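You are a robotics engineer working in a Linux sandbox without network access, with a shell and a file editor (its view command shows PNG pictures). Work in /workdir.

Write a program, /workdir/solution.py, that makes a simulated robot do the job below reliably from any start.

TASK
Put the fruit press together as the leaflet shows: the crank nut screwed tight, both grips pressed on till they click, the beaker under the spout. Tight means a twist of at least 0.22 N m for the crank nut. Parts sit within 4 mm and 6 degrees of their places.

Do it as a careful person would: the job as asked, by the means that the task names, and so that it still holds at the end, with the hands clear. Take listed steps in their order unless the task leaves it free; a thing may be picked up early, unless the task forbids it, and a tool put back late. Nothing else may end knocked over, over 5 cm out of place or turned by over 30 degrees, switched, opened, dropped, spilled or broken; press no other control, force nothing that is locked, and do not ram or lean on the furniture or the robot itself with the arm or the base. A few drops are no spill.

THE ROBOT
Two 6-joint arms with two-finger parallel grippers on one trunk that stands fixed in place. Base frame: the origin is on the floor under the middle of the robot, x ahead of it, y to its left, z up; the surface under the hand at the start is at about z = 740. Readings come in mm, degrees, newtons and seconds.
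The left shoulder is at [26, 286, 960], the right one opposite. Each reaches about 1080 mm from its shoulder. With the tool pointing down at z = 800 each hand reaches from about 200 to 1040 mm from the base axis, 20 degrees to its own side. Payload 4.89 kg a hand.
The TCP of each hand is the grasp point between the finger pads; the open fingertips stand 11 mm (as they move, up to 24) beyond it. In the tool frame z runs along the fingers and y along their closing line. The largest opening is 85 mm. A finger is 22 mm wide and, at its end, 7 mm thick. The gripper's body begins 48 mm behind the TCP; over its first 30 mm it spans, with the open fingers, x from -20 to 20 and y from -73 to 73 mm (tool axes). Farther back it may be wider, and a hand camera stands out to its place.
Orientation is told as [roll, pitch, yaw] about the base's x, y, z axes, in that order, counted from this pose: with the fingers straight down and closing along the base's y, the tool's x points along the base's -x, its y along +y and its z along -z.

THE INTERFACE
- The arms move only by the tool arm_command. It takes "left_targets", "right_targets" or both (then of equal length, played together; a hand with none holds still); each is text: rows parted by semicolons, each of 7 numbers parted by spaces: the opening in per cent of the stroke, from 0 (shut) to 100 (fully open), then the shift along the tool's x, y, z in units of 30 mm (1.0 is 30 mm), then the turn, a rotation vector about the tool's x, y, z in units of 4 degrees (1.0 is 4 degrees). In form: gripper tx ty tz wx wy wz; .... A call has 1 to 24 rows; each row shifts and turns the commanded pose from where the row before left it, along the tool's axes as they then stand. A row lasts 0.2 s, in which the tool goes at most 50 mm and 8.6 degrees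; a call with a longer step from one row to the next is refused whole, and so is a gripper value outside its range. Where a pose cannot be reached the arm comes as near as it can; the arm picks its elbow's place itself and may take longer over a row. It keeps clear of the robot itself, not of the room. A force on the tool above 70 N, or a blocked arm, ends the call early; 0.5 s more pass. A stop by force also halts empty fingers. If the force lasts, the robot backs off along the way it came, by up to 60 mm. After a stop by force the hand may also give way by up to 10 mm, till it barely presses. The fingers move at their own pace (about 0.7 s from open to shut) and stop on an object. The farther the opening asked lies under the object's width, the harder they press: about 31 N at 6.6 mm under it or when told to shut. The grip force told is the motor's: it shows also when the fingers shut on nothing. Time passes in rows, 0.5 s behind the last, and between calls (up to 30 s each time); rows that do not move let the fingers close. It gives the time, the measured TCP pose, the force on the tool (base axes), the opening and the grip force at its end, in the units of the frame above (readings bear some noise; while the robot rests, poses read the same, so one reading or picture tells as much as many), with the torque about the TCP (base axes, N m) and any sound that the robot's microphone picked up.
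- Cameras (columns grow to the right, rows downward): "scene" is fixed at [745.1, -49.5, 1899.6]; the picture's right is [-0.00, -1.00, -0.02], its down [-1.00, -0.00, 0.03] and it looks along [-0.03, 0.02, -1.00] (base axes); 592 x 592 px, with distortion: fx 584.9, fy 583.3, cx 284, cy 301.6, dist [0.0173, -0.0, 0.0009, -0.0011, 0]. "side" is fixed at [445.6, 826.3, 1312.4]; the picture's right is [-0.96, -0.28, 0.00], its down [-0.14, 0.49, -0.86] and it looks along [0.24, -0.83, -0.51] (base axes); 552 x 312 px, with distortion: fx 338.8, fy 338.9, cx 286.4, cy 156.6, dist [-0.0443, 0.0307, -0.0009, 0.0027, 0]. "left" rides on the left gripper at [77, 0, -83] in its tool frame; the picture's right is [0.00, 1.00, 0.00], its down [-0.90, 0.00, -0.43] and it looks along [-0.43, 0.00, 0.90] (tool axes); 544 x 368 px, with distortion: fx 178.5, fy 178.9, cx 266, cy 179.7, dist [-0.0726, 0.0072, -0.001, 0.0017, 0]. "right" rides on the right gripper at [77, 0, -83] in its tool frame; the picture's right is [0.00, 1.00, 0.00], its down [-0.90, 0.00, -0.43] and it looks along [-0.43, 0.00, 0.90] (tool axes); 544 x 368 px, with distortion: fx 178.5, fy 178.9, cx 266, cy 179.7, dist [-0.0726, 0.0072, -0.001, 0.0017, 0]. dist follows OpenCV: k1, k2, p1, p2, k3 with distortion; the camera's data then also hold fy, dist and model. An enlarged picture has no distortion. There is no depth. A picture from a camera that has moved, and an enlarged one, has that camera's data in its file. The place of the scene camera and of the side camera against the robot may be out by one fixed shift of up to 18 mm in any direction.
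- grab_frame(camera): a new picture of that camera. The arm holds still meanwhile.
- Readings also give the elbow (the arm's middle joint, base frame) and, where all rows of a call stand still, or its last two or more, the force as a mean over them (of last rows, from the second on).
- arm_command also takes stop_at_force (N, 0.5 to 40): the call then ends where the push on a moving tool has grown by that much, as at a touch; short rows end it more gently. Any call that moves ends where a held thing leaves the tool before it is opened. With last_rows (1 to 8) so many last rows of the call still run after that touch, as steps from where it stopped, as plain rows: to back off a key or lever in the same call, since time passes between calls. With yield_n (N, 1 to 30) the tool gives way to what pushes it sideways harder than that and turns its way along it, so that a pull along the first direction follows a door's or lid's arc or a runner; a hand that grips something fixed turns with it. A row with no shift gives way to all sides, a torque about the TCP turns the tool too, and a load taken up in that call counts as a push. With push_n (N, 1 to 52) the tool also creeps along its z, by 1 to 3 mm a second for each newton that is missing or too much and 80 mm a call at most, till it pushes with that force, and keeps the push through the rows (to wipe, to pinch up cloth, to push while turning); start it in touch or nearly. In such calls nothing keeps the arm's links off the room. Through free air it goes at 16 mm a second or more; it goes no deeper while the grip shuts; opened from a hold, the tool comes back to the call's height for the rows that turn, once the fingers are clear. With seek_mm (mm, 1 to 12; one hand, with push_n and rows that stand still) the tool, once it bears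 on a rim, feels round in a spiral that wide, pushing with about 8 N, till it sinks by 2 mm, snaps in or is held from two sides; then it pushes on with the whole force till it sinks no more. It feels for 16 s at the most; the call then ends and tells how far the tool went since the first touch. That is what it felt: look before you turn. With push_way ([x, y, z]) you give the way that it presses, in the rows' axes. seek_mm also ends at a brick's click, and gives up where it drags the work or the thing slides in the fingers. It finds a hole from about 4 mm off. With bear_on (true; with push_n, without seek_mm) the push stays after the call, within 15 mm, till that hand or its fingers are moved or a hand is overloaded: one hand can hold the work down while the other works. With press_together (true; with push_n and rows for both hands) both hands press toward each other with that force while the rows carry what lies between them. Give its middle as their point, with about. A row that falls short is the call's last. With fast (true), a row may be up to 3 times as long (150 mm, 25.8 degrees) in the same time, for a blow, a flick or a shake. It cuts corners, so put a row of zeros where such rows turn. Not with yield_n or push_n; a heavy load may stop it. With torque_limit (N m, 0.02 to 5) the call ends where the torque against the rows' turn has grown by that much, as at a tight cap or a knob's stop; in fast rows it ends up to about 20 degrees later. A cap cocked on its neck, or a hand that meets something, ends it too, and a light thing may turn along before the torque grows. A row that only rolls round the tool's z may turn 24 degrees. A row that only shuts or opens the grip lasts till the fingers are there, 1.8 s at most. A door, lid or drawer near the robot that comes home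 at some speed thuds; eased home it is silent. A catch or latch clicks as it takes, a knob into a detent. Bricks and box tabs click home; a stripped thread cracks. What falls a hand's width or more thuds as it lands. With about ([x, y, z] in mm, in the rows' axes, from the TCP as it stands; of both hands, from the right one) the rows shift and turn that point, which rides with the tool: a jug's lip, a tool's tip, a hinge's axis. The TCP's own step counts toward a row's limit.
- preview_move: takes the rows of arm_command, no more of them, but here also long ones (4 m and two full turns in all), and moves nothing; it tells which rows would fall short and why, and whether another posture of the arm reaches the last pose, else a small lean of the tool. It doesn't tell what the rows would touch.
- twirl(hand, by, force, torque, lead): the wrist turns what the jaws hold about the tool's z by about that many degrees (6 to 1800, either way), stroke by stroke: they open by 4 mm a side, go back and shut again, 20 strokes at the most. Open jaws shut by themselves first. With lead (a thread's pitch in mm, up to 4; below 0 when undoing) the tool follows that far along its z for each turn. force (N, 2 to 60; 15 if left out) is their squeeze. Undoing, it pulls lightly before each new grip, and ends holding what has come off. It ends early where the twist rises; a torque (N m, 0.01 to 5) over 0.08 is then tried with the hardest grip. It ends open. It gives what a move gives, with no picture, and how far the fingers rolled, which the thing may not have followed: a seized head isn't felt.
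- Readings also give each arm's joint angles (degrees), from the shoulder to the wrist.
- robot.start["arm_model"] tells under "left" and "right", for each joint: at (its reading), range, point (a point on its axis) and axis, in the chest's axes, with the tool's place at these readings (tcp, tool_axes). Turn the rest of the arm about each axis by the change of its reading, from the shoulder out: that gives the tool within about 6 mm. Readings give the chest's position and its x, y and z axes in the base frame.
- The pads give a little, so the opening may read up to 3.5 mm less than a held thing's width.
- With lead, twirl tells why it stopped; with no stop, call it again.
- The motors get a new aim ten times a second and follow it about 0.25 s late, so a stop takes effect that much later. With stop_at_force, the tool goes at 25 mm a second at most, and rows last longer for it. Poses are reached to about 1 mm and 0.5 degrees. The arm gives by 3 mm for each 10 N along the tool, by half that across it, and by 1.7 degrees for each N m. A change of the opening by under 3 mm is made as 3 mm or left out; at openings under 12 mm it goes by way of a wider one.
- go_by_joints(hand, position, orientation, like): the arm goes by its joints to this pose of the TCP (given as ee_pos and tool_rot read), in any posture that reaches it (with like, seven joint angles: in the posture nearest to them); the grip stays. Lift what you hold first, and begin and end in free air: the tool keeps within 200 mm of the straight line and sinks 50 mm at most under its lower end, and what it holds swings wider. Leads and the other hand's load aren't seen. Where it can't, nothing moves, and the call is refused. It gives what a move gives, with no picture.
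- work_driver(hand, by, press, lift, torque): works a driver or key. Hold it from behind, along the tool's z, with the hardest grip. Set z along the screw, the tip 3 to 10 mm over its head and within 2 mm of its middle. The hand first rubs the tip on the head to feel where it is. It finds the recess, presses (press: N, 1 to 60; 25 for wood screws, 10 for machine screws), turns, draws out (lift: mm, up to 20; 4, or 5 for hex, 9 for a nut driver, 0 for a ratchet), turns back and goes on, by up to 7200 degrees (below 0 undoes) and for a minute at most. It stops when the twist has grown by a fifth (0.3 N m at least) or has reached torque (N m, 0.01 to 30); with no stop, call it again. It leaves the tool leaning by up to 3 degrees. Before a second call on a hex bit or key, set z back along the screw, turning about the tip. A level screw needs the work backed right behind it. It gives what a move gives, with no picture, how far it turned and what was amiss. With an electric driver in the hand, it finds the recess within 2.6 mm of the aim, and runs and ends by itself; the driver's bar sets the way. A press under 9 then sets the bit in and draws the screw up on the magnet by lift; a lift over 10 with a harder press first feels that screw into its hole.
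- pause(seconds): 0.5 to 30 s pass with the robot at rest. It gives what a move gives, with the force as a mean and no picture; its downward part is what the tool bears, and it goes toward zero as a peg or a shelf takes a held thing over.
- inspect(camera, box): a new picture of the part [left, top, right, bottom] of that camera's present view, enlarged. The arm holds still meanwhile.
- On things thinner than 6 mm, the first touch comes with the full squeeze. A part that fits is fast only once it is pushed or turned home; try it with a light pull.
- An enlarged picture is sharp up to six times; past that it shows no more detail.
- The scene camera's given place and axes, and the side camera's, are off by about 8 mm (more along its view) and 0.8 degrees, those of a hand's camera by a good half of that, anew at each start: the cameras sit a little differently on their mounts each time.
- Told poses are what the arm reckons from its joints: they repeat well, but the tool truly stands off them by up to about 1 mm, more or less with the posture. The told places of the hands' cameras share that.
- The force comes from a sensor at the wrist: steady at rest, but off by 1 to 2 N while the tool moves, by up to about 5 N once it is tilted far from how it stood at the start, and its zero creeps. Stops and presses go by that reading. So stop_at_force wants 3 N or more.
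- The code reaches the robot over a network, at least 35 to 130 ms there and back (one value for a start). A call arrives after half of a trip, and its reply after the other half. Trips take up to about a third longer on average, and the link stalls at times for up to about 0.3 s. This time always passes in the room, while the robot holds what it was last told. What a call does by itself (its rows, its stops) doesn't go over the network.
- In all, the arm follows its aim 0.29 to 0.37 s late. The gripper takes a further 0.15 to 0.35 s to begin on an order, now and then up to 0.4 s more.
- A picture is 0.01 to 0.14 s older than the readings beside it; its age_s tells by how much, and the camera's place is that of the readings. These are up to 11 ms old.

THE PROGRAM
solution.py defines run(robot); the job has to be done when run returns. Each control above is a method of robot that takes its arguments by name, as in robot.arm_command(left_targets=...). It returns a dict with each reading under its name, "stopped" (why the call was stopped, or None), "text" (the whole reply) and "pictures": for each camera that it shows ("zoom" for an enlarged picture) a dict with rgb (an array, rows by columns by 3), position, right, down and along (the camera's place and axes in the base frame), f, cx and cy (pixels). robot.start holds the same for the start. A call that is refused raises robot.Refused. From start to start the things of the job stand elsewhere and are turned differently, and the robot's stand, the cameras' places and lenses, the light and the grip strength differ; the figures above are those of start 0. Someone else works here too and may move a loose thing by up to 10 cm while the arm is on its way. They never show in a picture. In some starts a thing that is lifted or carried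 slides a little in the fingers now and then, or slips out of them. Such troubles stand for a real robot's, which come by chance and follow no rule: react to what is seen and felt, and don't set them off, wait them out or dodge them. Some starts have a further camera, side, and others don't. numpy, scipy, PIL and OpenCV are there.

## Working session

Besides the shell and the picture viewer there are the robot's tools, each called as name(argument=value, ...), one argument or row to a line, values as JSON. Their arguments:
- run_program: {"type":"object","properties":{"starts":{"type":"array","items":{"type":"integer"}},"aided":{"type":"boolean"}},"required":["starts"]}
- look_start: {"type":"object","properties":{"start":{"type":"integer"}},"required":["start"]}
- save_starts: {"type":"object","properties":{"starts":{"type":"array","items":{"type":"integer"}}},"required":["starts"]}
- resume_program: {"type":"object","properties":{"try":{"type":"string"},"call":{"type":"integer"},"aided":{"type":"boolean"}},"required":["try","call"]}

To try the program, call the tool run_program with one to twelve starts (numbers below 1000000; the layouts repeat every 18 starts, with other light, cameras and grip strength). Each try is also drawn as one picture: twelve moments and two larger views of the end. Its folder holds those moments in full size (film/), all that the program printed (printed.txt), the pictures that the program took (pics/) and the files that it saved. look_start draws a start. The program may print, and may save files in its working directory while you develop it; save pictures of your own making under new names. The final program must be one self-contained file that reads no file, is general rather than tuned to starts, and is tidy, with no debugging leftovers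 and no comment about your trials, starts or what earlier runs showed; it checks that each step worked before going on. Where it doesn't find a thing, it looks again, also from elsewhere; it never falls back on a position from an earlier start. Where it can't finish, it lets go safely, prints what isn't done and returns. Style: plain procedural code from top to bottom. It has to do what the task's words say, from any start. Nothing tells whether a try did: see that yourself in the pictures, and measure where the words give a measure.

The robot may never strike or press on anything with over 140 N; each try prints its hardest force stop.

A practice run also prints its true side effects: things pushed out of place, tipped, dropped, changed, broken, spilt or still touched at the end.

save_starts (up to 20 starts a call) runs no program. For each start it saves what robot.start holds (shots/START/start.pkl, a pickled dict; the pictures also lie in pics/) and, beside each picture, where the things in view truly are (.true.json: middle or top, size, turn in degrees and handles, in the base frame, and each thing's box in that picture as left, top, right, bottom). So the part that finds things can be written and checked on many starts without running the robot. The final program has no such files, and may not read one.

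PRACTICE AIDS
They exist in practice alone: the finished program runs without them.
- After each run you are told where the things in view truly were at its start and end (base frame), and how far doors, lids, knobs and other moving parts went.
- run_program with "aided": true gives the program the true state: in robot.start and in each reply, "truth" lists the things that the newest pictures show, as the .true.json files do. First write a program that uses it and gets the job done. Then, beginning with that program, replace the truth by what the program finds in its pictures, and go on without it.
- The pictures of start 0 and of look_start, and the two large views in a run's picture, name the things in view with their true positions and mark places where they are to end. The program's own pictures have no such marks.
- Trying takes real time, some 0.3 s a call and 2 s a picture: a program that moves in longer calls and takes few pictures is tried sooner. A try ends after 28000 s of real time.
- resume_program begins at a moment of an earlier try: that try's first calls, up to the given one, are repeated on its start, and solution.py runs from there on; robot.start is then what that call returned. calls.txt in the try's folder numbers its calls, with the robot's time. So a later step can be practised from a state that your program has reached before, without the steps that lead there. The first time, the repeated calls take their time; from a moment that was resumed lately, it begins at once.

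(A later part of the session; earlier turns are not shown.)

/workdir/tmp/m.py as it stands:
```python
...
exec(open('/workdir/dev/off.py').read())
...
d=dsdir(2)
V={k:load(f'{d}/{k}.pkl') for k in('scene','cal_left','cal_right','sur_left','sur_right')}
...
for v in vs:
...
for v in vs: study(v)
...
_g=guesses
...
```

```bash
cd /workdir && cat src/70_grasps.py src/75_track.py
```

```text
# ---------------------------------------------------------------- choosing grasps
# A grasp is a tool pose in the part's own frame, with the width between the fingers and a cost.

RELEASE, STANDOFF, HANDOVER_COST = 10.0, 100.0, 5.0


def grasp(tip, approach, closing, size, cost=0.0, direct=True):
    pose = frame(np.asarray(tip, float), approach, np.cross(closing, approach)) @ shift(0, 0, -finger_tip(size))
    return Record(pose=pose, size=size, cost=cost, direct=direct)


def round_grasp(size, low, tilt=0.0, cost=0.0):
    """Across an upright round body, the tool tilted with its camera side down, the fingers reaching down to low."""
    return grasp([-0.17 * tilt, 0, low + 11 * np.sin(np.radians(tilt))], apply(turn(Y, tilt), -Z), -Y, size, cost)


def slant_grasp(tilt, rise):
    """Across the belly of a lying grip, the tool tilted from the grip's axis, the fingers this far over the least height."""
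    approach = apply(turn(Y, tilt), -Z)
    return grasp([rise - 9.3 - 11 * approach[2], 0, 23 + 8.5 * approach[2]], approach, -Y, 23, (tilt - 45) / 12 + rise / 2)


def end_grasp(lean, depth):
    """Across the thickness of a stave, at its end."""
    return grasp([0, 0, 55 - depth], apply(turn(Y, lean), -Z), Y, 10, (24 - depth) / 8 + abs(lean) / 10)


def canted(g, angle):
    """A grasp turned about a stave's length, so that it takes a tipped stave by two opposite edges."""
    return Record(**{**vars(g), "pose": turn(Z, angle) @ g.pose})


def stave_grasps():
    """Across the thickness and across the width, all round the stave. Only those near its end can set it in a socket."""
    found = [end_grasp(lean, depth) for lean in (0, -15, 15, -35, 35) for depth in (24, 16)]
    found += [grasp([0, 0, 33], apply(turn(X, lean), -Z), X, 31, 3 + abs(lean) / 10) for lean in (0, -20, 20, -40, 40)]
    for z, lean in itertools.product((0, 12, 24, 36, 46, 53), (0, -20, 20, -40, 40)):
        cost = abs(lean) / 30 + (max(z - 15, 0) / 18) ** 2
        corner = 11 * np.sin(np.radians(abs(lean)))
        found += [grasp([0, corner - past, z], apply(turn(X, lean), -Y), X, 31, cost + more, False) for past, more in ((8, 0), (3.5, 0.5), (1.5, 2), (0, 4), (-1.3, 7))]
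        found += [grasp([corner - past, 0, z], apply(turn(Y, lean), -X), Y, 10, cost + more, False) for past, more in ((8, 0), (-3, 1))]
        found += [canted(grasp([0, corner - past, z], apply(turn(X, lean), -Y), X, 32, cost + more, False), cant)
                  for past, more in ((9, 3), (6, 5)) for cant in (-25, 25)]
    return found


def with_rolls(grasps):
    return grasps + [Record(**{**vars(g), "pose": g.pose @ turn(Z, 180)}) for g in grasps]


ALL_ROUND = np.array([turn(Z, yaw) for yaw in range(0, 360, 15)])
STAVE_TURNS = np.array([HOME, turn(X, 180), turn(Y, 180), turn(Z, 180)])
GRASPS = {
    "disc": [round_grasp(32, 8.5, 35)],
    "plate": [round_grasp(42, 11, 35)],
    "block": [round_grasp(48, 18), round_grasp(48, 14, 35, 1), round_grasp(48, 25, 0, 2), round_grasp(48, 10, 50, 3)],
    "stave": with_rolls(stave_grasps()),
    "hoop": with_rolls([grasp([0, 70.2, 9], -Z, Y, 14)]),
    "washer": [round_grasp(40, 2), round_grasp(40, 4, 0, 2), round_grasp(40, 2, 20, 2)],
    "crank": [round_grasp(32, 16)],
    "grip": with_rolls([slant_grasp(tilt, rise) for tilt in (45, 60, 75, 90) for rise in (0, 2, 4)]) + [round_grasp(23, 15, 0, 1)],
    "beaker": [round_grasp(45, 18, 20), round_grasp(45, 16, 35, 1), round_grasp(45, 24, 10, 2), round_grasp(45, 13, 50, 3)],
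}
TAKINGS = [[end_grasp(side * lean, 24).pose for side in (-1, 1) if lean or side > 0] for lean in (0, 15, 35)]


def symmetries(kind):
    return STAVE_TURNS if kind == "stave" else ALL_ROUND


def gripper_balls(opening, backs=(0,)):
    """The gripper as balls, at several distances back along its way in."""
    balls = np.vstack([finger_balls(opening), hand_balls(opening)])
    return np.vstack([balls - [0, 0, back, 0] for back in backs])


def clearances(tools, balls, solids):
    """For each tool pose, the gap between the balls and the solids, and their height over the ground."""
    points = apply(tools, balls[:, :3])
    close = near(solids, tools[:, :3, 3].mean(0), 260)
    low = points[..., 2] - balls[:, 3] < max([s.pose[2, 3] + np.abs(s.pose[2, :3]) @ s.half for s in close], default=0) + 12
    gaps = np.full(low.shape, 12.0)
    gaps[low] = distance(close, points[low]) - np.broadcast_to(balls[:, 3], low.shape)[low]
    return np.minimum(gaps.min(1), 12), (points[..., 2] - balls[:, 3] - ground(points)).min(1)


def raised_obstacles(*skip):
    """The obstacles without the board's slab, which counts as ground."""
    return [s for s in obstacles(*skip) if s.half[:2].min() < 170 or s.half[2] > 10]


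def arm_is_clear(hand, T, solids):
    q = joints_for(hand, T)
    return q is not None and min(gap_to(solids, link_balls(hand, q)[8:]), own_gap(body_balls(hand, q, 50))) > 10


def deliveries(hand, in_hand, size, step):
    """Ways to set a held part in its place, best first: the poses that the part goes through, and a cost."""
    solids, found = obstacles(), []
    places = step.place @ symmetries(step.kind)
    places = places[(places @ inv(in_hand))[:, 2, 2] < 0.2]
    for way in step.ways if len(places) else []:
        way = state.press @ np.array(way)
        gaps = np.minimum(*clearances(way[-1] @ places @ inv(in_hand), gripper_balls(size + RELEASE, (0, 30)), solids))
        for place, gap in zip(places[gaps > step.least_gap], gaps[gaps > step.least_gap]):
            poses = way @ place
            if all(arm_is_clear(hand, T, solids) for T in poses @ inv(in_hand)):
                q = joints_for(hand, poses[-1] @ inv(in_hand))
                strain = effort(hand, q) / 90 + abs(q[5]) / 60 + abs(q[4] - 90) / 20 + abs(q[3] - 95) / 40 + 30 / q[2]
                found.append(Record(place=place, poses=poses, cost=strain - min(gap, 8)))
        if found:
            break
    return sorted(found, key=lambda way: way.cost)


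def takings(taker, step):
    """The straightest grasps at a stave's end with which a hand can set it in its socket."""
    for group in TAKINGS:
        found = [S @ G for G in group if deliveries(taker, inv(G), 10, step) for S in STAVE_TURNS]
        if found:
            return found
    return []


def meeting(giver, in_hand, size, grasps):
    """Where the other hand can take over a held stave by its end: the giver's tool pose and the taker's grasp, or None."""
    taker, solids, options = OTHER[giver], obstacles(), []
    for G in grasps:
        gap = gap_between(gripper_balls(size + 12, (0, 30)), placed_balls(in_hand @ G, gripper_balls(30, (0, 40))))
        pointing = (in_hand @ G)[:3, 2]
        if gap < 5:
            continue
        level = frame(0 * Z, Y if giver == "right" else -Y, -Z) @ inv(frame(0 * Z, Z - pointing, Z + pointing + 0.01 * X))
        for pitch, yaw, roll in itertools.product((0, -30, 30, -60), (0, -25, 25), (0, -20, 20)):
            R = turn(Z, yaw) @ turn(X, roll) @ turn(Y, pitch) @ level
            for rank, spot in enumerate(((-90, -200, 180), (-90, 200, 220), (-110, 0, 300))):
                T = shift(state.press[:3, 3] + spot - apply(R, in_hand[:3, 3])) @ R
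                qs = joints_for(giver, T), joints_for(taker, T @ in_hand @ G)
                if qs[0] is not None and qs[1] is not None:
                    strain = sum(np.abs(q[3:] - [95, 90, 0]) ** 2 @ [0.5, 1, 0.15] for q in qs) / 1500
                    options.append((strain + 2 * rank - min(gap, 25) / 4, T, G, qs))
    for _, T, G, qs in sorted(options, key=lambda option: option[0])[:25]:
        bodies = [body_balls(hand, q, 35) for hand, q in zip((giver, taker), qs)]
        starts = (giver, T @ shift(0, 0, -60)), (taker, T @ in_hand @ G @ shift(0, 0, -55))
        if gap_between(bodies[0][:26], bodies[1]) > 25 and gap_between(bodies[0], bodies[1][:26]) > 25:
            if min(min(gap_to(solids, body[8:]), own_gap(body)) for body in bodies) > 20 and all(arm_is_clear(hand, start, solids) for hand, start in starts):
                return T, G
    return None


def burden(part):
    """How much of the other loose parts lies over a part."""
    points = apply(part.pose, SHAPES[part.kind].skin[::3])
    others = near(solids_of(other for other in state.loose if other is not part), part.pose[:3, 3], 90)
    return np.mean(np.any([distance(others, points + rise * Z) < -1.5 for rise in (6, 14, 25, 40)], axis=0))


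def clear_grasps(part, solids):
    """The grasps of a part that the hand has room for: hand, grasp, tool pose, opening and cost."""
    own, found = solids_of([part]), []
    pose = part.pose if part.kind in ("stave", "crank") else frame(part.pose[:3, 3], part.pose[:3, 2], Z)
    grasps = [(g, pose @ S @ g.pose) for g in GRASPS[part.kind] for S in symmetries(part.kind)]
    for size in {g.size for g, _ in grasps}:
        group = [(g, T) for g, T in grasps if g.size == size and T[2, 2] < -0.55]
        heights = clearances(np.array([T for _, T in group]), finger_balls(size), [])[1] if group else []
        group = [option for option, height in zip(group, heights) if height > 0.5]
        for spare in (14, 9, 5):
            if not group:
                break
            tools = np.array([T for _, T in group])
            gaps, heights = clearances(tools, gripper_balls(size + spare, (0, 25, 55, 90)), solids)
            gaps = np.minimum(gaps, clearances(tools, hand_balls(size + spare), own)[0])
            for (g, T), gap, height in zip(group, gaps, heights):
                if gap > 0.3 and height > 0.3:
                    cost = g.cost + 6 / (0.3 + min(gap, 6)) + 6 / (spare / 2 - 1) + slope(-T[:3, 2]) / 25
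                    found += [Record(hand=hand, part=part, grasp=g, tool=T, opening=size + spare, cost=cost + far_side(hand, T)) for hand in HANDS]
            group = [option for option, gap, height in zip(group, gaps, heights) if gap < 5 or height <= 0.3]
    return found


def best_pickup(part, step):
    """The best of the clear grasps that an arm reaches and can finish the step from, by itself or by handing over."""
    def least_cost(way):
        return way.cost + HANDOVER_COST * (not way.grasp.direct)

    solids, direct, passable, best = raised_obstacles(part), {}, {}, None
    grasps = {hand: takings(OTHER[hand], step) if part.kind == "stave" else [] for hand in HANDS}
    for way in sorted(clear_grasps(part, solids), key=least_cost):
        hand, g, key = way.hand, way.grasp, (way.hand, id(way.grasp))
        if best is not None and least_cost(way) > best.cost - 0.4:
            break
        if not all(arm_is_clear(hand, T, solids) for T in (way.tool, way.tool @ shift(0, 0, -STANDOFF), shift(0, 0, 125) @ way.tool)):
            continue
        if key not in direct:
            direct[key] = g.direct and bool(deliveries(hand, inv(g.pose), g.size, step))
        way.direct = direct[key]
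        way.cost += abs(joints_for(hand, way.tool)[5]) / 150 + HANDOVER_COST * (not way.direct)
        if best is None or way.cost < best.cost:
            if not way.direct and key not in passable:
                passable[key] = meeting(hand, inv(g.pose), g.size, grasps[hand]) is not None
            best = way if way.direct or passable[key] else best
    return best


def far_side(hand, T):
    """The cost of reaching across to the other arm's side."""
    return max(0.0, (T[1, 3] - state.press[1, 3]) * (1 if hand == "right" else -1) + 60) / 40


def urgency(part):
    """Leaning staves go before standing ones, and these before the lying ones, from the top of a heap down."""
    lean = min(slope(part.pose[:3, 2]), slope(-part.pose[:3, 2]))
    if part.kind != "stave":
        return -part.setbacks
    height = part.pose[2, 3] - state.board[2, 3]
    return (3 if 4 < lean < 60 else 2 if lean <= 4 else height / 30) - 3 * (burden(part) > 0) - 1.5 * part.setbacks


def choose(step, parts):
    """The best way to pick up one of the parts, or None."""
    best = None
    for rank, part in sorted(((urgency(part), part) for part in parts), key=lambda entry: -entry[0]):
        if best is not None and best.cost < 3 + HANDOVER_COST * (part.kind == "stave") - 5 * rank:
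            break
        way = best_pickup(part, step)
        if way is not None:
            way.cost -= 5 * rank
            best = way if best is None or way.cost < best.cost else best
    return best


def shove_plans(part):
    """Ways to shove a boxed-in stave to where it lies flat and the fingers fit round it, best first.

    Each has the places on the ground where the pushing face starts and ends (x along the push), and the stave's new pose."""
    on_board = part.pose[2, 3] > state.board[2, 3] + 2
    centre = np.r_[part.pose[:2, 3], state.board[2, 3] - 12 * (not on_board)]
    solids = raised_obstacles(part) + ([] if on_board else [box(state.board, [*BOARD.solids[0].half[:2], 60])])
    grid = level_grid(centre - 280, centre + 280, 2, centre[2])
    free = np.min([distance(near(solids, centre, 330), grid + rise * Z) for rise in (4, 13)], axis=0).reshape(int(np.sqrt(len(grid))), -1)

    def gap(poses, points):
        cells = (apply(poses, points)[..., :2] - grid[0, :2]) / 2
        return ndimage.map_coordinates(free, np.moveaxis(cells, -1, 0), order=1, mode="nearest").min(-1)

    def overhang(poses):
        bounds = BOARD.solids[0].half[:2] + (-4 if on_board else np.array([20, 110]))
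        return (np.abs(apply(inv(state.board) @ poses, np.array([-20 * X, 20 * X]))[..., :2]) - bounds).max((-1, -2))

    rim, finger = (prism(rectangle(*half), 0, 0, 4, sides=False)[:, :3] for half in ((55, 15.5), (11, 6.5)))
    fingers, corners = np.vstack([finger + 26.5 * Y, finger - 26.5 * Y]), apply(part.pose, SHAPES["stave"].skin)
    start, lengths, options = frame(centre, Z, part.pose[:3, 2]), np.arange(10, 201, 5), []
    least, outmost = min(gap(start[None], rim)[0], 0.5) - 1, max(overhang(start[None])[0] + 1, 0)
    for aside, angle, quarter in itertools.product((0, -3, 3, -6, 6), range(-12, 13, 2), range(0, 360, 90)):
        squared = start @ shift(0, aside, 0) @ turn(Z, angle)
        push = squared @ turn(Z, quarter)
        poses = spread_over(np.outer(lengths, push[:3, 0]), [squared]).astype(float)
        gaps = np.where(overhang(poses) < outmost, gap(poses, rim), -99)
        passage = np.minimum.accumulate(gaps)
        room_at_end = np.max([np.minimum(gap(poses, fingers + along * X), 6) - abs(along) / 15 for along in (-36, -24, 0, 24, 36)], axis=0)
        cramped = np.maximum(120 - distance(TRUNK, apply(poses, np.array([-55 * X, 55 * X]))).max(1), 0) / 8
        costs = lengths / 40 + abs(angle) / 3 + abs(aside) / 6 + cramped - np.minimum(passage, 4) - np.minimum(gaps, 8) / 2 - room_at_end
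        costs[(passage < least) | (gaps < 0) | (room_at_end < 2)] = np.inf
        best, behind = costs.argmin(), apply(inv(push), corners)[:, 0].min() - 3
        face = push @ shift(behind, 0, 0), push @ shift(lengths[best] - (15.5 if quarter % 180 else 55), 0, 0)
        options.append(Record(cost=costs[best], face=np.array(face), pose=poses[best] @ frame(5 * Z, X, Y)))
    return sorted((way for way in options if np.isfinite(way.cost)), key=lambda way: way.cost)


# ---------------------------------------------------------------- keeping track of things

def middle_of(part):
    return apply(part.pose, SHAPES[part.kind].middle)


def nearer_hand(point):
    return "left" if point[1] > state.press[1, 3] else "right"


def spot_press(camera):
    """Rough middle of the press, from one wide picture."""
    middle = np.array([620.0, 50.0, TABLE_TOP + 40])
    views = look(camera, middle, -Z, 560, 400) if camera in HANDS else [snap(camera, middle, 600)]
    poses = spread_over(level_grid((300, -400), (1000, 500), 4, TABLE_TOP + 12), [turn(Z, 180)])
    return best_of(PRESS, best_of(PRESS, poses, views, 80, 1500), views, 500, 1)[0, :3, 3].astype(float)


def calibration_views(hand, centre):
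    """Views of the press and the leaflet with the hand turned many ways."""
    side, views = 1 if hand == "left" else -1, []
    for lean, azimuth, reach, rolls in ((38, 0, 300, (0, 30, -30)), (35, -70, 420, (70, 40)), (30, 60, 330, (-60, -30)),
                                        (10, 0, 330, (-100, -70, -40)), (15, 0, 360, (100, 70, 40))):
        views += look(hand, centre + [70, 40, 60], downward(lean, side * azimuth), reach, 140, rolls=side * np.array(rolls))
    return views


def bench_views(hand, centre, start):
    """Views of the hand's half of the bench."""
    side = 1 if hand == "left" else -1
    tiles = ((20, 130), (20, 410), (-180, 410), (-180, 130))
    return [view for x, y in tiles for view in look_around(hand, centre + [x, side * y, 30], 370, 150, start=start)]


def overhead_views(centre):
    return [snap("scene", centre + [x, y, 10], 190) for x in (-160, 20) for y in (-420, -140, 140, 420)]


def furnish():
    """Set up the standing obstacles: the press, its board, the leaflet and what lies behind that."""
    leaflet = box(state.board @ shift(177, 100, 0) @ turn(Y, 30) @ shift(40, 0, 170), [40, 260, 175])
    behind = box(state.board @ shift(440, 0, 200), [100, 700, 260])
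    state.furniture = moved(PRESS.solids, state.press) + moved(BOARD.solids, state.board) + [leaflet, behind]


def survey(camera):
    """Find how the cameras sit, and where the press and the parts are; one camera gives the first rough idea."""
    for hand in HANDS:
        park(hand)
    centre, views = spot_press(camera), []
    state.furniture = [box(shift(centre - 50 * X), [220, 640, 115]), tube(shift(centre), 100, 0, 220), box(shift(centre + 330 * X), [170, 640, 290])]
    for hand in HANDS:
        views += calibration_views(hand, centre) + bench_views(hand, centre, 0)
        park(hand)
    views += overhead_views(centre)
    doubt = calibrate(views)
    score = find_bench(views, centre)
    log("bench", camera, centre, doubt, score, len(views), state.press[:3, 3], heading(state.press[:3, 0]))  #D
    if score < 0.35 or doubt > 2.5:
        raise Setback("the press is not to be seen well")
    furnish()
    update(views, state.board[:3, 3], 700)


def fresh_side():
    """An azimuth that earlier looks have not come from."""
    return state.random.uniform(0, 360)


def update(views, centre, radius):
    """Renew the list of loose parts within a radius of a centre, and take in any missing ones that show there."""
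    inside = [part for part in state.loose if np.linalg.norm((middle_of(part) - centre)[:2]) < radius]
    outside = [part for part in state.loose if not any(part is other for other in inside)]
    elsewhere = outside + state.fitted + [held for held in state.held.values() if held]
    wanted = {kind: count - sum(part.kind == kind for part in elsewhere) for kind, count in COUNTS.items()}
    found = find_parts(views, {kind: count for kind, count in wanted.items() if count > 0}, outside + state.fitted, inside, centre, radius + 25)
    for part in found:
        part.setbacks = max([old.setbacks for old in inside if old.kind == part.kind and np.linalg.norm(middle_of(old) - middle_of(part)) < 20], default=0)
    state.loose = outside + found
    log("update", centre, radius, len(views), len(inside), brief(found))  #D


def search(kind):
    """Look for a lost part: round where it was last seen, or else all over the bench from new sides."""
    centre, spot = state.press[:3, 3], state.lost_at.pop(kind, None)
    state.missed.add(kind)
    if spot is not None:
        spot = np.r_[spot[:2], centre[2] + 20]
        update(look_around(nearer_hand(spot), spot, 370, 180, count=4, start=fresh_side()), spot, 160)
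    if not any(part.kind == kind for part in state.loose):
        views = []
        for hand in HANDS:
            views += bench_views(hand, centre, fresh_side())
            park(hand)
        update(views + overhead_views(centre), state.board[:3, 3], 700)


def follow_press(hand):
    """Find the press again, in case it has been shifted."""
    park(OTHER[hand])
    views = look_around(hand, apply(state.press, [20, 0, 60]), 370, 150, count=4, start=fresh_side())
    seen = find_press(views, state.press[:3, 3], heading(state.press[:3, 0]))
    log("follow press", untwist(inv(state.press) @ seen), support(PRESS, seen, views, solids_of(state.fitted)))  #D
    if support(PRESS, seen, views, solids_of(state.fitted)) > 0.35:
        for part in state.fitted:
            part.pose = seen @ inv(state.press) @ part.pose
        state.press = seen
        furnish()


def anchored(camera, point, radius):
    """An enlarged picture whose place is set against the press, as that shows from the same spot. Returns a list of it, or none."""
    views = []
    try:
        views.append(snap(camera, point, radius))
        views[0].astray = False
        wide = study(snap(camera, apply(state.press, [20, 0, 60]), 125))
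    except Setback:
        return views
    solids = solids_of(state.fitted)
    if len(visible(PRESS, state.press, wide, solids)) > 90:
        seen = refine(PRESS, state.press, [wide], solids, reaches=(2.5, 2, 1.5, 1, 1, 0.7), stiffness=(3, 3, 3, 1e7, 1e7, 40))
        offset, angle = apart(state.press, seen)
        views[0].astray = offset > 3.5 or angle > 2 or support(PRESS, seen, [wide], solids, least=0) < 0.28
        log("  anchor", camera, untwist(inv(state.press) @ seen)[[0, 1, 2, 5]], round(support(PRESS, seen, [wide], solids, least=0), 2), len(visible(PRESS, state.press, wide, solids)))  #D
        if not views[0].astray:
            views[0].told = state.press @ inv(seen) @ views[0].told
    return [seat(views[0])]


def take_post(watcher, point, across, swerve=0.0):
    """Bring the empty hand to where its camera sees a point from the side, as nearly along a direction as may be."""
    natural = -50 if watcher == "left" else 50
    options = [(azimuth, tilt) for azimuth in natural + np.arange(-60, 61, 15) for tilt in (60, 42)]
    options.sort(key=lambda o: abs(o[0] - natural - swerve) / 100 + (60 - o[1]) / 50 - abs(apply(turn(Z, o[0] - swerve), X) @ across))
    for (azimuth, tilt), reach in itertools.product(options, (250, 320)):
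        T = viewpoint(watcher, point, downward(tilt, azimuth), reach, rolls=range(-180, 180, 45), margin=30.0)
        if T is not None:
            return travel(watcher, T)


def measure_held(hand, views):
    """Find from the views how the held part sits in the fingers. Returns whether they bear out what was believed."""
    held = state.held[hand]
    shape, tool, solids = SHAPES[held.kind], state.aim[hand], solids_of(state.fitted)
    pad, stiffness = shift(0, 0, finger_tip(held.size) - 10), (0.5,) * 5 + (0.02 if held.kind == "crank" else 1e8,)
    turns = np.array([pad @ turn(Y, angle) @ inv(pad) for angle in np.arange(-30, 30.1, 1.5)])
    slides = spread_over(level_grid((-12, -12), (13, 19), 1.5, 0)[:, [0, 2, 1]], turns)
    poses = best_of(shape, best_of(shape, tool @ slides @ held.pose, views, 24, 600), views, 120, 600)
    poses = [tool @ held.pose] + list(poses[distinct(shape, poses, 4, 5)])
    if held.kind == "crank":
        poses += [poses[0] @ turn(Z, spin) for spin in (-15, -8, 8, 15)]
    poses = [refine(shape, T, views, solids, reaches=(3, 2, 1.5, 1, 1, 0.7), stiffness=stiffness) for T in poses]
    jumps = np.array([np.linalg.norm(apply(T, shape.skin) - apply(tool @ held.pose, shape.skin), axis=1).mean() for T in poses])
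    scores = np.array([support(shape, T, views, solids, least=60) for T in poses])
    best = np.argmax(scores - 0.012 * np.minimum(jumps, 10))
    log("  held", hand, held.kind, np.round(100 * scores), untwist(inv(pad) @ inv(tool) @ poses[best] @ inv(held.pose) @ pad), round(jumps[best], 1))  #D
    show("held", views, [(shape, poses[best])], solids)  #D
    if scores[best] > 0.3:
        held.pose = inv(tool) @ poses[best]
    return scores[best] > 0.3 and jumps[best] < 3.5


def sight_part(kind, place, views):
    """How a part shows on or over its place on the press: its pose, and whether it is there at all and whether it is home."""
    shape, solids = SHAPES[kind], moved(PRESS.solids, state.press) + solids_of(state.fitted)
    spins = [turn(Z, yaw) for yaw in range(0, 180 if kind == "crank" else 1, 3)]
    leans = [turn(Z, yaw) @ turn(X, lean) @ turn(Z, -yaw) for yaw in range(0, 360, 30) for lean in (3, 6)] if kind == "hoop" else []
    poses = best_of(shape, np.array([shift(0, 0, rise) @ place @ T for rise in np.arange(-4, 21, 1.0) for T in spins + leans]), views, 200, 1)
    poses = [refine(shape, T, views, solids, stiffness=(2,) * 6) for T in (place, poses[0])]
    scores = [support(shape, T, views, solids, least=100) for T in poses]
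    seen = poses[int(scores[1] > scores[0] + 0.04)]
    error = apply(inv(place) @ seen, shape.middle) - shape.middle
    aside, lean = np.hypot(error[0], error[1]), min(slope(seen[:3, 2]), slope(-seen[:3, 2]))
    rise = seen[2, 3] - place[2, 3]
    log("  sight", kind, np.round(100 * np.array(scores)), untwist(inv(place) @ seen))  #D
    show("sight", views, [(shape, seen)], solids)  #D
    there = max(scores) > 0.38 and aside < 6 and lean < 12
    return Record(kind=kind, pose=seen, there=there, home=there and np.hypot(aside, rise) < 3.2 and lean < 4.5)
```

```bash
cd /workdir && cat src/80_hands.py src/85_job.py
```

```text
# ---------------------------------------------------------------- picking and placing

def feel(hand, T, force=5.0, step=20.0):
    """Move the tool toward a pose till it touches. Returns how far short it ended."""
    stopped = glide(hand, T, step=step, stop_at_force=force)
    short = apart(state.aim[hand], T)[0] if stopped else 0.0
    if stopped: log("  feel", hand, round(short, 1), state.reading[hand + "_force"], untwist(inv(T) @ measured(hand)))  #D
    return short


def bear_down(hand, force, **options):
    """Press straight down with a force, from where the tool touches."""
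    down = -state.aim[hand][2, :3] * [0.5, 0.5, 1.0]
    play(hand, [state.aim[hand]] * 5, push_n=force, push_way=[float(v) for v in unit(down)], **options)


def holds_well(hand):
    return -5 < width(hand) - state.held[hand].size < 4


def check_hold(hand):
    if not holds_well(hand):
        raise Setback(f"the {state.held[hand].kind} is not in the fingers as it should be")


def let_go(hand, back=60.0):
    """Open the fingers and draw the hand back."""
    held, state.held[hand] = state.held[hand], None
    set_jaws(hand, (held.size if held else width(hand)) + RELEASE)
    start, state.way_out[hand] = state.aim[hand], None
    play(hand, [start @ shift(0, 0, -d) for d in (5, 15, 30)] + line(start @ shift(0, 0, -30), start @ shift(0, 0, -back)))


def still_there(hand, part, views):
    """A last look from the hand on its way in; the part's pose gains from it."""
    shape, solids = SHAPES[part.kind], obstacles(part)
    view = snap(hand, middle_of(part), np.linalg.norm(shape.half) + 15)
    seen = refine(shape, part.pose, [view], solids, reaches=(2.5, 2, 1.5, 1), stiffness=(30,) * 6)
    aside = np.linalg.norm(np.cross(apply(seen, shape.middle) - middle_of(part), unit(middle_of(part) - view.eye)))
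    score = support(shape, seen, [view], solids, least=0)
    log("  last look", round(score, 2), round(aside, 1), len(visible(shape, seen, view, solids)))  #D
    show("last", [view], [(shape, seen)], solids)  #D
    if score < 0.25 / part.setbacks or aside > 2.5:
        return False
    part.pose = refine(shape, part.pose, views + [view], solids, reaches=(1.5, 1, 0.7))
    return True


def shove(part):
    """Push a boxed-in stave along the ground with the shut fingertips, to where there is room round it."""
    solids, plans, hand = raised_obstacles(part), shove_plans(part)[:12], nearer_hand(part.pose[:3, 3])
    leans = [HOME] + [turn(axis, angle) for angle in (20, 40) for axis in (Y, -Y, X, -X)]
    for plan, lean, roll in itertools.product(plans, leans, (90, -90, 0, 180)):
        tip = lean @ turn(Z, roll) @ POINTING_DOWN @ shift(0, 0, -finger_tip(0))
        balls = placed_balls(tip, finger_balls(0))
        lowest = (balls[:, 2] - balls[:, 3]).min()
        low = balls[balls[:, 2] - lowest < 9]
        start, end = plan.face @ shift(-(low[:, 0] + low[:, 3]).max(), -low[:, 1].mean(), 3 - lowest) @ tip
        above = [shift(0, 0, STANDOFF) @ T for T in (start, end)]
        if all(arm_is_clear(hand, T, solids) for T in [start, end] + above):
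            gaps, heights = clearances(np.array(line(above[0], start, 15) + line(start, end, 6)), gripper_balls(0), solids)
            if min(gaps.min(), heights.min()) > 1:
                break
    else:
        return
    log("shove", hand, start[:3, 3], end[:3, 3] - start[:3, 3], start[:3, 2], roll, round(gaps.min(), 1))  #D
    state.opening[hand] = 0.0
    travel(hand, above[0])
    state.way_out[hand] = above[0]
    if feel(hand, start, 4) > 3:
        raise Setback("the fingers met something beside the stave")
    stroke = end[:3, 3] - start[:3, 3]
    short = feel(hand, shift(stroke) @ state.aim[hand], 6)
    back = shift(-3 * unit(stroke)) @ state.aim[hand]
    state.way_out[hand] = None
    play(hand, [back] + line(back, shift(0, 0, STANDOFF) @ back))
    part.pose, part.setbacks = shift(-short * unit(stroke)) @ plan.pose, 0


def plan_pickup(step):
    """Choose a part for a step and have a close look at it. Returns the way to grasp it, and the views."""
    def candidates():
        return [part for part in state.loose if part.kind == step.kind]

    if not candidates():
        search(step.kind)
    if not candidates():
        raise Setback(f"no {step.kind} is to be seen")
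    way = choose(step, candidates())
    spot = state.lost_at[step.kind] = middle_of(way.part if way else max(candidates(), key=urgency))
    views = look_around(way.hand if way else nearer_hand(spot), spot, 265, 105, start=fresh_side())
    update(views, spot, 95)
    close = [part for part in candidates() if np.linalg.norm(middle_of(part) - spot) < 70]
    way = choose(step, close)
    if way is None:
        for part in close:
            part.setbacks += 1
        if close and step.kind == "stave" and choose(step, candidates()) is None:
            shove(max(close, key=urgency))
        raise Setback(f"the {step.kind} cannot be grasped" if close else f"the {step.kind} is gone from its place")
    return way, views


def pick(step):
    """Pick up a part for a step. Returns the hand that holds it."""
    way, views = plan_pickup(step)
    hand, part = way.hand, way.part
    log("pick", step.kind, hand, middle_of(part), "size", way.grasp.size, way.opening, "cost", round(way.cost, 1), "tilt", round(slope(-way.tool[:3, 2])), way.direct)  #D
    part.setbacks += 1
    hold = inv(part.pose) @ way.tool
    state.opening[hand] = way.opening
    travel(hand, way.tool @ shift(0, 0, -STANDOFF))
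    state.way_out[hand] = state.aim[hand]
    if feel(hand, way.tool @ shift(0, 0, -45), 4) > 0 or not still_there(hand, part, views):
        raise Setback(f"the {step.kind} has moved")
    short = feel(hand, part.pose @ hold, 4)
    if short > 4:
        raise Setback("the fingers met something on their way in")
    set_jaws(hand, 0)
    log("  shut", width(hand), state.reading[hand + "_grasp_force"], state.reading[hand + "_force"])  #D
    if not -5 < width(hand) - way.grasp.size < 3:
        set_jaws(hand, way.opening)
        raise Setback(f"the fingers did not close on the {step.kind}")
    state.loose = [other for other in state.loose if other is not part]
    rest = shift(-part.pose[:3, 3]) @ part.pose
    state.held[hand] = Record(kind=part.kind, pose=shift(0, 0, short) @ inv(hold), size=way.grasp.size, direct=way.direct, rest=rest, setbacks=0)
    on_press = np.linalg.norm(apply(inv(state.press), middle_of(part))[:2]) < 60
    height = max(125, on_press * (SPINDLE_TOP + 15 - apply(inv(state.press) @ part.pose, SHAPES[part.kind].skin)[:, 2].min()))
    state.way_out[hand] = shift(0, 0, height) @ state.aim[hand]
    if play(hand, [shift(0, 0, height * (k / 12) ** 1.7) @ state.aim[hand] for k in range(1, 13)]):
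        raise Setback(f"the {step.kind} is caught")
    state.way_out[hand] = None
    check_hold(hand)
    return hand


def put_down(hand):
    """Set the held part down on a free spot of the board."""
    held, solids, tool = state.held[hand], raised_obstacles(), state.aim[hand]
    shape = SHAPES[held.kind]
    spots = apply(state.board, level_grid((-120, -360), (121, 361), 20, 0))
    free = np.minimum(distance(solids, spots + 8 * Z), distance(solids, spots + 60 * Z)) - np.linalg.norm(shape.half)
    spots = spots[np.argsort(np.linalg.norm(spots - tool[:3, 3], axis=1) / 20 - np.minimum(free, 35))[:40]]
    for spot, spin in itertools.product(spots, ALL_ROUND[::2]):
        T = shift(spot - apply(held.rest, shape.skin)[:, 2].min() * Z) @ spin @ held.rest @ inv(held.pose)
        above = shift(0, 0, 125) @ T
        if clearances(T[None], gripper_balls(held.size + RELEASE, (0, 50)), solids)[0][0] > 3 and arm_is_clear(hand, T, solids) and arm_is_clear(hand, above, solids):
            break
    else:
        raise Setback(f"there is no room to put the {held.kind} down")
    log("put down", hand, held.kind, spot)  #D
    travel(hand, above)
    state.way_out[hand] = above
    feel(hand, shift(0, 0, -20) @ T, 4)
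    state.lost_at[held.kind] = spot
    state.loose.append(Record(kind=held.kind, pose=state.aim[hand] @ held.pose, setbacks=1, score=0.0))
    let_go(hand, STANDOFF)


def hand_over(giver, step):
    """Pass the held stave to the other hand, which takes it by its end. Returns that hand."""
    taker, held = OTHER[giver], state.held[giver]
    plan = meeting(giver, held.pose, held.size, takings(taker, step))
    if plan is None:
        raise Setback("the hands cannot meet")
    T, G = plan
    state.opening[taker] = 30.0
    travel(giver, T)
    check_hold(giver)
    travel(taker, T @ held.pose @ G @ shift(0, 0, -55))
    for back in (40, 48, 34):
        believed = measure_held(giver, [snap(hand, (state.aim[giver] @ held.pose)[:3, 3], 65) for hand in HANDS])
        goal = state.aim[giver] @ held.pose @ G
        state.way_out[taker] = goal @ shift(0, 0, -55)
        if feel(taker, goal @ shift(0, 0, -back), 4) > 0:
            raise Setback("the hands did not meet")
        if believed:
            break
    short = feel(taker, goal, 4)
    if short > 6:
        raise Setback("the hands did not meet")
    set_jaws(taker, 0)
    log("  taken", width(taker), state.reading[taker + "_force"], state.reading[taker + "_wrist_torque"])  #D
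    if not 5 < width(taker) < 13:
        set_jaws(taker, 30)
        raise Setback("the other hand did not get hold of the stave")
    upright = HOME if G[2, 2] < 0 else turn(X, 180)
    state.held[taker] = Record(kind="stave", pose=shift(0, 0, short) @ inv(G), size=10, direct=True, rest=upright, setbacks=0)
    state.way_out[taker] = None
    let_go(giver)
    check_hold(taker)
    return taker


def line_up(hand, step):
    """Hold the part over its place and look at it till it is clear how it sits in the fingers. Returns the way in."""
    held, watcher, shape = state.held[hand], OTHER[hand], SHAPES[step.kind]
    for swerve in (0, 30, -30, 15):
        ways = deliveries(hand, held.pose, held.size, step)
        if not ways:
            raise Setback(f"the {held.kind} cannot be set in as it is held")
        travel(hand, ways[0].poses[0] @ inv(held.pose))
        check_hold(hand)
        middle = apply(ways[0].poses[0], shape.middle)
        take_post(watcher, (middle + apply(state.press, [0, 0, 70])) / 2, state.aim[hand][:3, 1], swerve + 20 * held.setbacks)
        views = [view for camera in HANDS for view in anchored(camera, middle, np.linalg.norm(shape.half) + 25)]
        if any(view.astray for view in views) and not step.press_followed:
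            step.press_followed = True
            follow_press(watcher)
        elif measure_held(hand, views):
            return ways[0]
    raise Setback(f"the {held.kind} is not to be seen well in the fingers")


def set_in(hand, step):
    """Bring the held part down till it bears on its place. Returns that place, as turned for it."""
    def short():
        return state.aim[hand][2, 3] - tools[-1][2, 3]

    way, held = line_up(hand, step), state.held[hand]
    tools = way.poses @ inv(held.pose)
    glide(hand, tools[0], step=5.0)
    state.way_out[hand] = tools[0]
    free_load = state.reading[hand + "_force"][2]
    blocked = any(feel(hand, T, step.force) > 0 for T in [*tools[1:-1], shift(0, 0, step.rim + 4) @ tools[-1]])
    bears = blocked or feel(hand, shift(0, 0, -step.beyond) @ tools[-1], step.force, 3.5) > 0 or state.reading[hand + "_force"][2] > free_load + 2.5
    log("  set", bears, round(short(), 1), state.reading[hand + "_force"])  #D
    for options in ({}, {"seek_mm": 3.5}):
        check_hold(hand)
        if step.slack < short() < step.rim + 8:
            bear_down(hand, step.force + 5, **options)
            log("  bore", options, round(short(), 1), untwist(inv(tools[-1]) @ state.aim[hand]))  #D
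    aside = np.linalg.norm((state.aim[hand] - tools[-1])[:2, 3])
    if not bears or short() > step.slack or short() < -step.beyond - 3 or aside > 6.5:
        raise Setback(f"the {held.kind} does not find its place")
    return way.place


# ---------------------------------------------------------------- fastening

def reach_for(tools, solids):
    """The hand and the first of the tool poses that it can get to from above, the easiest way round."""
    for group in tools:
        options = [(effort(hand, joints_for(hand, T)), hand, T) for hand in HANDS for T in group
                   if arm_is_clear(hand, T, solids) and arm_is_clear(hand, shift(0, 0, 30) @ T, solids)]
        if options:
            return min(options, key=lambda option: option[0])[1:]
    raise Setback("neither hand can get there")


def start_thread(hand):
    """Turn the crank nut, which is held on the spindle's tip, till its thread has taken."""
    axis = shift(state.press[:3, 3])
    for _ in range(3):
        play(hand, [axis @ turn(Z, -8 * k) @ inv(axis) @ state.aim[hand] for k in range(1, 6)], push_n=5)


def tighten(step, seen):
    """Screw the crank nut down by its hub. Returns whether the twist rose to the full torque."""
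    hub = np.r_[state.press[:2, 3], seen.pose[2, 3] + 16.5 + finger_tip(32)]
    hand, T = reach_for([frame(hub, -Z) @ ALL_ROUND], obstacles())
    state.opening[hand] = 44.0
    travel(hand, shift(0, 0, 30) @ T)
    state.way_out[hand] = state.aim[hand]
    if feel(hand, T, 4) > 4:
        raise Setback("the fingers do not get round the crank nut")
    for by in (1440, 720, 360, 360):
        reply = ask("twirl", hand=hand, by=by, force=30, torque=TORQUE, lead=THREAD_PITCH)
        state.aim[hand], state.opening[hand] = measured(hand), width(hand)
        state.way_out[hand] = shift(0, 0, 40) @ state.aim[hand]
        log("  twirl", measured(hand)[:3, 3] - state.press[:3, 3], reply["stopped"], width(hand), joints(hand)[5])  #D
        if reply["stopped"]:
            break
    let_go(hand)
    return "torque asked" in (reply["stopped"] or "")


def press_home(step, seen, forces=(8, 16)):
    """Press on the top of a part with the shut fingertips, harder and harder till it clicks. Returns whether it did."""
    top = apply(seen.pose, SHAPES[seen.kind].middle) + SHAPES[seen.kind].half[2] * unit(seen.pose[:3, 2] * seen.pose[2, 2])
    if seen.kind == "hoop":
        top = top + 70 * unit(np.cross(seen.pose[:3, 2], np.cross(Z, seen.pose[:3, 2])) + 1e-6 * X)
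    tips = [turn(Y, lean) @ POINTING_DOWN @ shift(11 * np.sign(lean), 0, -finger_tip(0)) for lean in (0, 12, 20, 28)]
    hand, T = reach_for([shift(top) @ ALL_ROUND @ tip for tip in tips], obstacles())
    state.opening[hand], state.loose = 0.0, state.loose + [seen]
    try:
        travel(hand, shift(0, 0, 30) @ T)
    finally:
        state.loose.pop()
    state.way_out[hand] = state.aim[hand]
    glide(hand, shift(0, 0, 8) @ T)
    if feel(hand, shift(0, 0, -14) @ T, 4, 3.0) == 0:
        raise Setback(f"the fingers miss the {seen.kind}")
    for force in forces:
        bear_down(hand, force)
        log("  pressed", force, round(measured(hand)[2, 3] - T[2, 3], 1), state.reading[hand + "_force"], round(slope(-T[:3, 2])))  #D
        if clicked():
            break
    state.way_out[hand] = None
    glide(hand, shift(0, 0, 45) @ state.aim[hand], step=10.0)
    return clicked()


def clicked():
    return "snap" in state.heard or "click" in state.heard


def click_on(step, seen):
    """Press a grip that stands on its pin till it clicks."""
    return clicked() or press_home(step, seen, (14, 22, 30, 38, 45, 52))


# ---------------------------------------------------------------- the job

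TORQUE, THREAD_PITCH, ATTEMPTS = 0.33, 2.0, 14


def plain_step(name, kind, place, offsets, **options):
    """A step: a part, its place on the press, and the offsets that it comes in by.

    Coming down, it may catch on a rim so far over the last offset; it may be let go slack over that, and is felt for so far beyond."""
    step = Record(name=name, kind=kind, place=place, ways=[[shift(offset) for offset in offsets]], rim=0.0, slack=5.0, beyond=6.0,
                  force=6.0, least_gap=1.5, fasten=None, press_followed=False, left_at=None)
    vars(step).update(options)
    return step


def spindle_step(name, kind, height, **options):
    return plain_step(name, kind, shift(0, 0, height), [(SPINDLE_TOP + 12 - height) * Z, 0 * Z], **{"force": 8.0, **options})


def stave_step(number, socket):
    """A stave goes straight down into its socket; at the end of the arm's reach it starts tilted toward the robot."""
    place = turn(Z, 36 * socket) @ shift(SOCKET_RADIUS, 0, FLOOR + 55) @ turn(Z, 90)
    step = plain_step(f"stave {number}", "stave", place, [124 * Z, 0 * Z], rim=SOCKET_TOP - FLOOR, slack=7.0, beyond=12.0)
    foot = apply(place, -55 * Z)
    step.ways.append([shift(foot + 124 * Z) @ turn(Y, 11) @ shift(-foot), shift(26 * Z), HOME])
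    return step


def leaflet_steps():
    """The leaflet's steps, in their order. The places of the grips are given on the crank nut."""
    steps = [spindle_step("drain disc", "disc", FLOOR), spindle_step("pressing plate", "plate", 86),
             spindle_step("lower block", "block", 112), spindle_step("upper block", "block", 148)]
    steps += [stave_step(number + 1, socket) for number, socket in enumerate((5, 4, 6, 3, 7, 2, 8, 1, 9, 0))]
    steps += [plain_step("hoop", "hoop", shift(0, 0, 160.5), [32 * Z, 7 * Z], rim=9.0, least_gap=-1.0),
              spindle_step("washer", "washer", 184, least_gap=0.3),
              plain_step("crank nut", "crank", shift(0, 0, 194), [31 * Z, 11 * Z], rim=7.0, slack=4.5, fasten=tighten)]
    steps += [plain_step(name, "grip", shift(side * PIN_PLACE, 0, 14), [26 * Z, 1 * Z], rim=11.0, fasten=click_on)
              for name, side in (("first grip", -1), ("second grip", 1))]
    steps += [plain_step("beaker", "beaker", shift(RING_PLACE, 0, 6), [55 * X + 50 * Z, 55 * X + 6.5 * Z, 6.5 * Z, 0 * Z], rim=2.5, slack=2.8, force=4.0)]
    return steps


def deliver(step):
    """Fetch the part of a step and leave it at its place."""
    for hand in HANDS:
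        if state.held[hand] and state.held[hand].setbacks > 2:
            put_down(hand)
    hand = next((hand for hand in HANDS if state.held[hand]), None) or pick(step)
    if not state.held[hand].direct:
        hand = hand_over(hand, step)
    state.heard = ""
    place = set_in(hand, step)
    if step.kind == "crank":
        start_thread(hand)
    step.left_at, step.hand, step.fast = place, hand, step.fasten is None
    let_go(hand)


def inspect_step(step):
    """Look at the part that was left at its place: from where the hands are, and from other sides if it does not seem right."""
    shape, place = SHAPES[step.kind], state.press @ step.left_at
    middle, radius = apply(place, shape.middle), 1.1 * np.linalg.norm(shape.half) + 20
    seen = sight_part(step.kind, place, [view for camera in HANDS for view in anchored(camera, middle, radius)])
    for hand in (step.hand, OTHER[step.hand]):
        if not (seen.home if step.fast else seen.there):
            state.loose.append(Record(kind=step.kind, pose=shift(0, 0, 12) @ place))
            try:
                views = look_around(hand, middle, 250, radius, lean=40, count=4, start=fresh_side())
            finally:
                state.loose.pop()
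            again = sight_part(step.kind, place, views)
            if again.there:
                return again
    return seen


def complete(step):
    """Do what is left of a step, up to seeing its part home and fast."""
    if step.left_at is None:
        deliver(step)
    for _ in range(3):
        seen = inspect_step(step)
        if seen.home and step.fast:
            pose = state.press @ step.left_at
            state.fitted.append(Record(kind=step.kind, pose=frame(pose[:3, 3], Z, seen.pose[:3, 0]) if step.kind == "crank" else pose))
            return
        if not seen.there or step.kind not in ("stave", "hoop", "crank", "grip"):
            break
        if step.fasten:
            step.fast = step.fasten(step, seen)
        else:
            press_home(step, seen)
    if not (seen.there and step.fasten):
        state.loose.append(Record(kind=step.kind, pose=seen.pose, setbacks=-3, score=0.0))
        state.lost_at[step.kind], step.left_at = seen.pose[:3, 3], None
    raise Setback(f"the {step.kind} is not home")


def recover():
    """After a setback, find out what the hands still hold and bring them back into free air."""
    for hand in HANDS:
        held = state.held[hand]
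        if held:
            set_jaws(hand, 0)
            held.setbacks += 1 if holds_well(hand) else 3
            if width(hand) < 3:
                state.held[hand], state.lost_at[held.kind] = None, state.aim[hand][:3, 3]
        if state.way_out[hand] is not None:
            glide(hand, state.way_out[hand], step=12.0)
            state.way_out[hand] = None


def persist(action, arguments):
    """Try an action with one argument after another till it works. Returns whether it did."""
    for number, argument in enumerate(arguments):
        try:
            if number:
                recover()
            action(argument)
            return True
        except Setback as trouble:
            log("SETBACK", trouble)  #D
            state.trouble = trouble
    return False


def stand_clear(hand):
    if state.held[hand]:
        put_down(hand)
    if state.way_out[hand] is not None:
        recover()
    park(hand)


def wake(robot):
    state.robot, state.reading, state.heard = robot, robot.start, ""
    state.aim = {hand: measured(hand) for hand in HANDS}
    state.opening = {hand: 85.0 for hand in HANDS}
    state.held, state.way_out = dict.fromkeys(HANDS), dict.fromkeys(HANDS)
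    state.lenses = robot.start["pictures"]
    state.trim = {camera: np.eye(4) for camera in robot.start["pictures"]}
    state.mount = {hand: inv(measured(hand)) @ told_pose(robot.start["pictures"][hand]) for hand in HANDS}
    state.loose, state.fitted, state.lost_at, state.missed = [], [], {}, set()
    state.furniture = [box(shift(700, 0, TABLE_TOP), [500, 700, 270])]
    state.random = np.random.default_rng(0)


def run(robot):
    wake(robot)
    left = leaflet_steps()
    if resumed(robot, left) or persist(survey, ("scene", "left", "right", "scene")):  #D
    #F if persist(survey, ("scene", "left", "right", "scene")):
        while left:
            step = left[0]
            if skipped(20 - len(left)): left.pop(0); continue  #D
            if 20 - len(left) >= STOP: break  #D
            dump(20 - len(left))  #D
            if step.kind == "grip":
                crank = next(part for part in state.fitted if part.kind == "crank")
                step.place = inv(state.press) @ crank.pose @ step.place
            if not persist(complete, [step] * ATTEMPTS):
                break
            left.pop(0)
    if left:
        print(f"Not done: {', '.join(step.name for step in left)}. Stopped because {state.trouble}.")
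    for hand in sorted(HANDS, key=lambda hand: state.held[hand] is None):
        persist(stand_clear, [hand] * 3)
```

```bash
cd /workdir && cat dev/handview.py | head -40; cat dev/ed.py; cat tmp/m.py; grep -h " pick " runs/01[0-3]_start*/log.txt | sed 's/.*cost \([-0-9.]*\).*/\1/' | sort -n | awk '{a[NR]=$1} END{print NR; for(i=1;i<=20;i++) printf "%s ", a[int(NR*i/20)]; print ""}'; grep -h " pick " runs/01[0-3]_start*/log.txt | awk '{for(i=1;i<=NF;i++) if($i=="cost" && $(i+1)>9) print}' | head -30
```

```text
exec(open('/workdir/dev/off.py').read())
V=[Record(**d) for d in pickle.load(open('runs/014_start30/hand.pkl','rb'))]; print(len(V))
ims=[]
for k in map(int,sys.argv[1:]):
    v=V[k]; im=cv2.resize(v.rgb,None,fx=1.3,fy=1.3,interpolation=cv2.INTER_CUBIC); im=(255*(im/255)**.6).astype(np.uint8)
    B=np.vstack([link_balls('left',v.q)[18:],placed_balls(v.tool,np.vstack([hand_balls(v.opening),finger_balls(v.opening)]))])
    M=np.zeros(im.shape[:2],np.uint8)
    for b in B: cv2.circle(M,tuple(np.rint(project(v,b[:3])*1.3).astype(int)),int(b[3]*1.3*v.f/apply(v.back,b[:3])[2]),1,-1)
    cv2.drawContours(im,cv2.findContours(M,cv2.RETR_LIST,cv2.CHAIN_APPROX_NONE)[0],-1,(255,0,255),1)
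    cv2.putText(im,str(k),(5,20),0,.7,(255,255,0),2); ims.append(im)
sheet(ims,'tmp/a.png',2)
def sub(f,a,b,n=1):
    import glob
    f=glob.glob(f'/workdir/src/{f}*')[0] if '/' not in f else f
    s=open(f).read(); assert a in s,(f,a); open(f,'w').write(s.replace(a,b,n))
def redo(f,name,text):
    """replace a top-level function"""
    import glob,re
    f=glob.glob(f'/workdir/src/{f}*')[0]; s=open(f).read()
    m=re.search(r'^def '+name+r'\(.*?(?=^\S|\Z)',s,re.S|re.M); assert m,(f,name)
    rest=s[m.end():]; text=text.strip('\n')
    open(f,'w').write(s[:m.start()]+(text+('\n\n\n' if rest else '\n') if text else '')+rest)
import resource
exec(open('/workdir/dev/off.py').read())
mem('import')
d=dsdir(2)
V={k:load(f'{d}/{k}.pkl') for k in('scene','cal_left','cal_right','sur_left','sur_right')}
vs=sum(V.values(),[])[-42:]; print(len(vs),vs[0].rgb.shape, len(vs[-1].body)); mem('load')
for v in vs:
    if not len(v.body): v.body=np.vstack([body_balls(h,PARKED,80) for h in HANDS])
calibrate(vs); mem('calib')
for v in vs: study(v)
mem('study')
print({k:(x.nbytes//1024,x.dtype) for k,x in vars(vs[5]).items() if hasattr(x,'nbytes') and x.nbytes>20000})
find_bench(vs,np.array([452,32,752.])); mem('bench')
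state.loose=[];state.fitted=[];state.held=dict.fromkeys(HANDS); furnish()
_g=guesses
def guesses(kind,*a):
    r=_g(kind,*a); mem(kind); return r
update(vs,state.board[:3,3],700); mem('update'); print(len(state.loose))
163
-7.9 -5.9 1.9 2.3 2.3 2.3 3.1 3.6 3.7 3.7 3.8 4.4 4.7 5.1 6.7 7.0 7.4 8.4 11.1 29.5 
1293#642 pick stave left [644.8 213.1 757.2] size 31 45 cost 28.0 tilt 40 False
850#461 pick stave left [570.5 148.7 757.1] size 31 40 cost 12.4 tilt 20 False
1130#581 pick stave left [397.7 369.7 757.4] size 31 40 cost 26.7 tilt 40 False
913#498 pick stave left [226.2 446.  756.3] size 31 45 cost 11.1 tilt 39 False
1266#536 pick stave left [647.4 245.8 756.9] size 31 45 cost 27.3 tilt 40 False
1301#549 pick stave left [636.8 246.4 756.9] size 31 45 cost 29.5 tilt 40 False
974#436 pick stave left [505.9  45.1 756.3] size 31 45 cost 11.5 tilt 1 False
1164#516 pick stave left [567.7 518.9 752.3] size 31 36 cost 18.5 tilt 34 False
1189#529 pick stave left [567.8 517.1 752.2] size 31 36 cost 26.9 tilt 39 False
1038#472 pick stave left [569.8 148.9 757. ] size 31 40 cost 12.0 tilt 20 False
```

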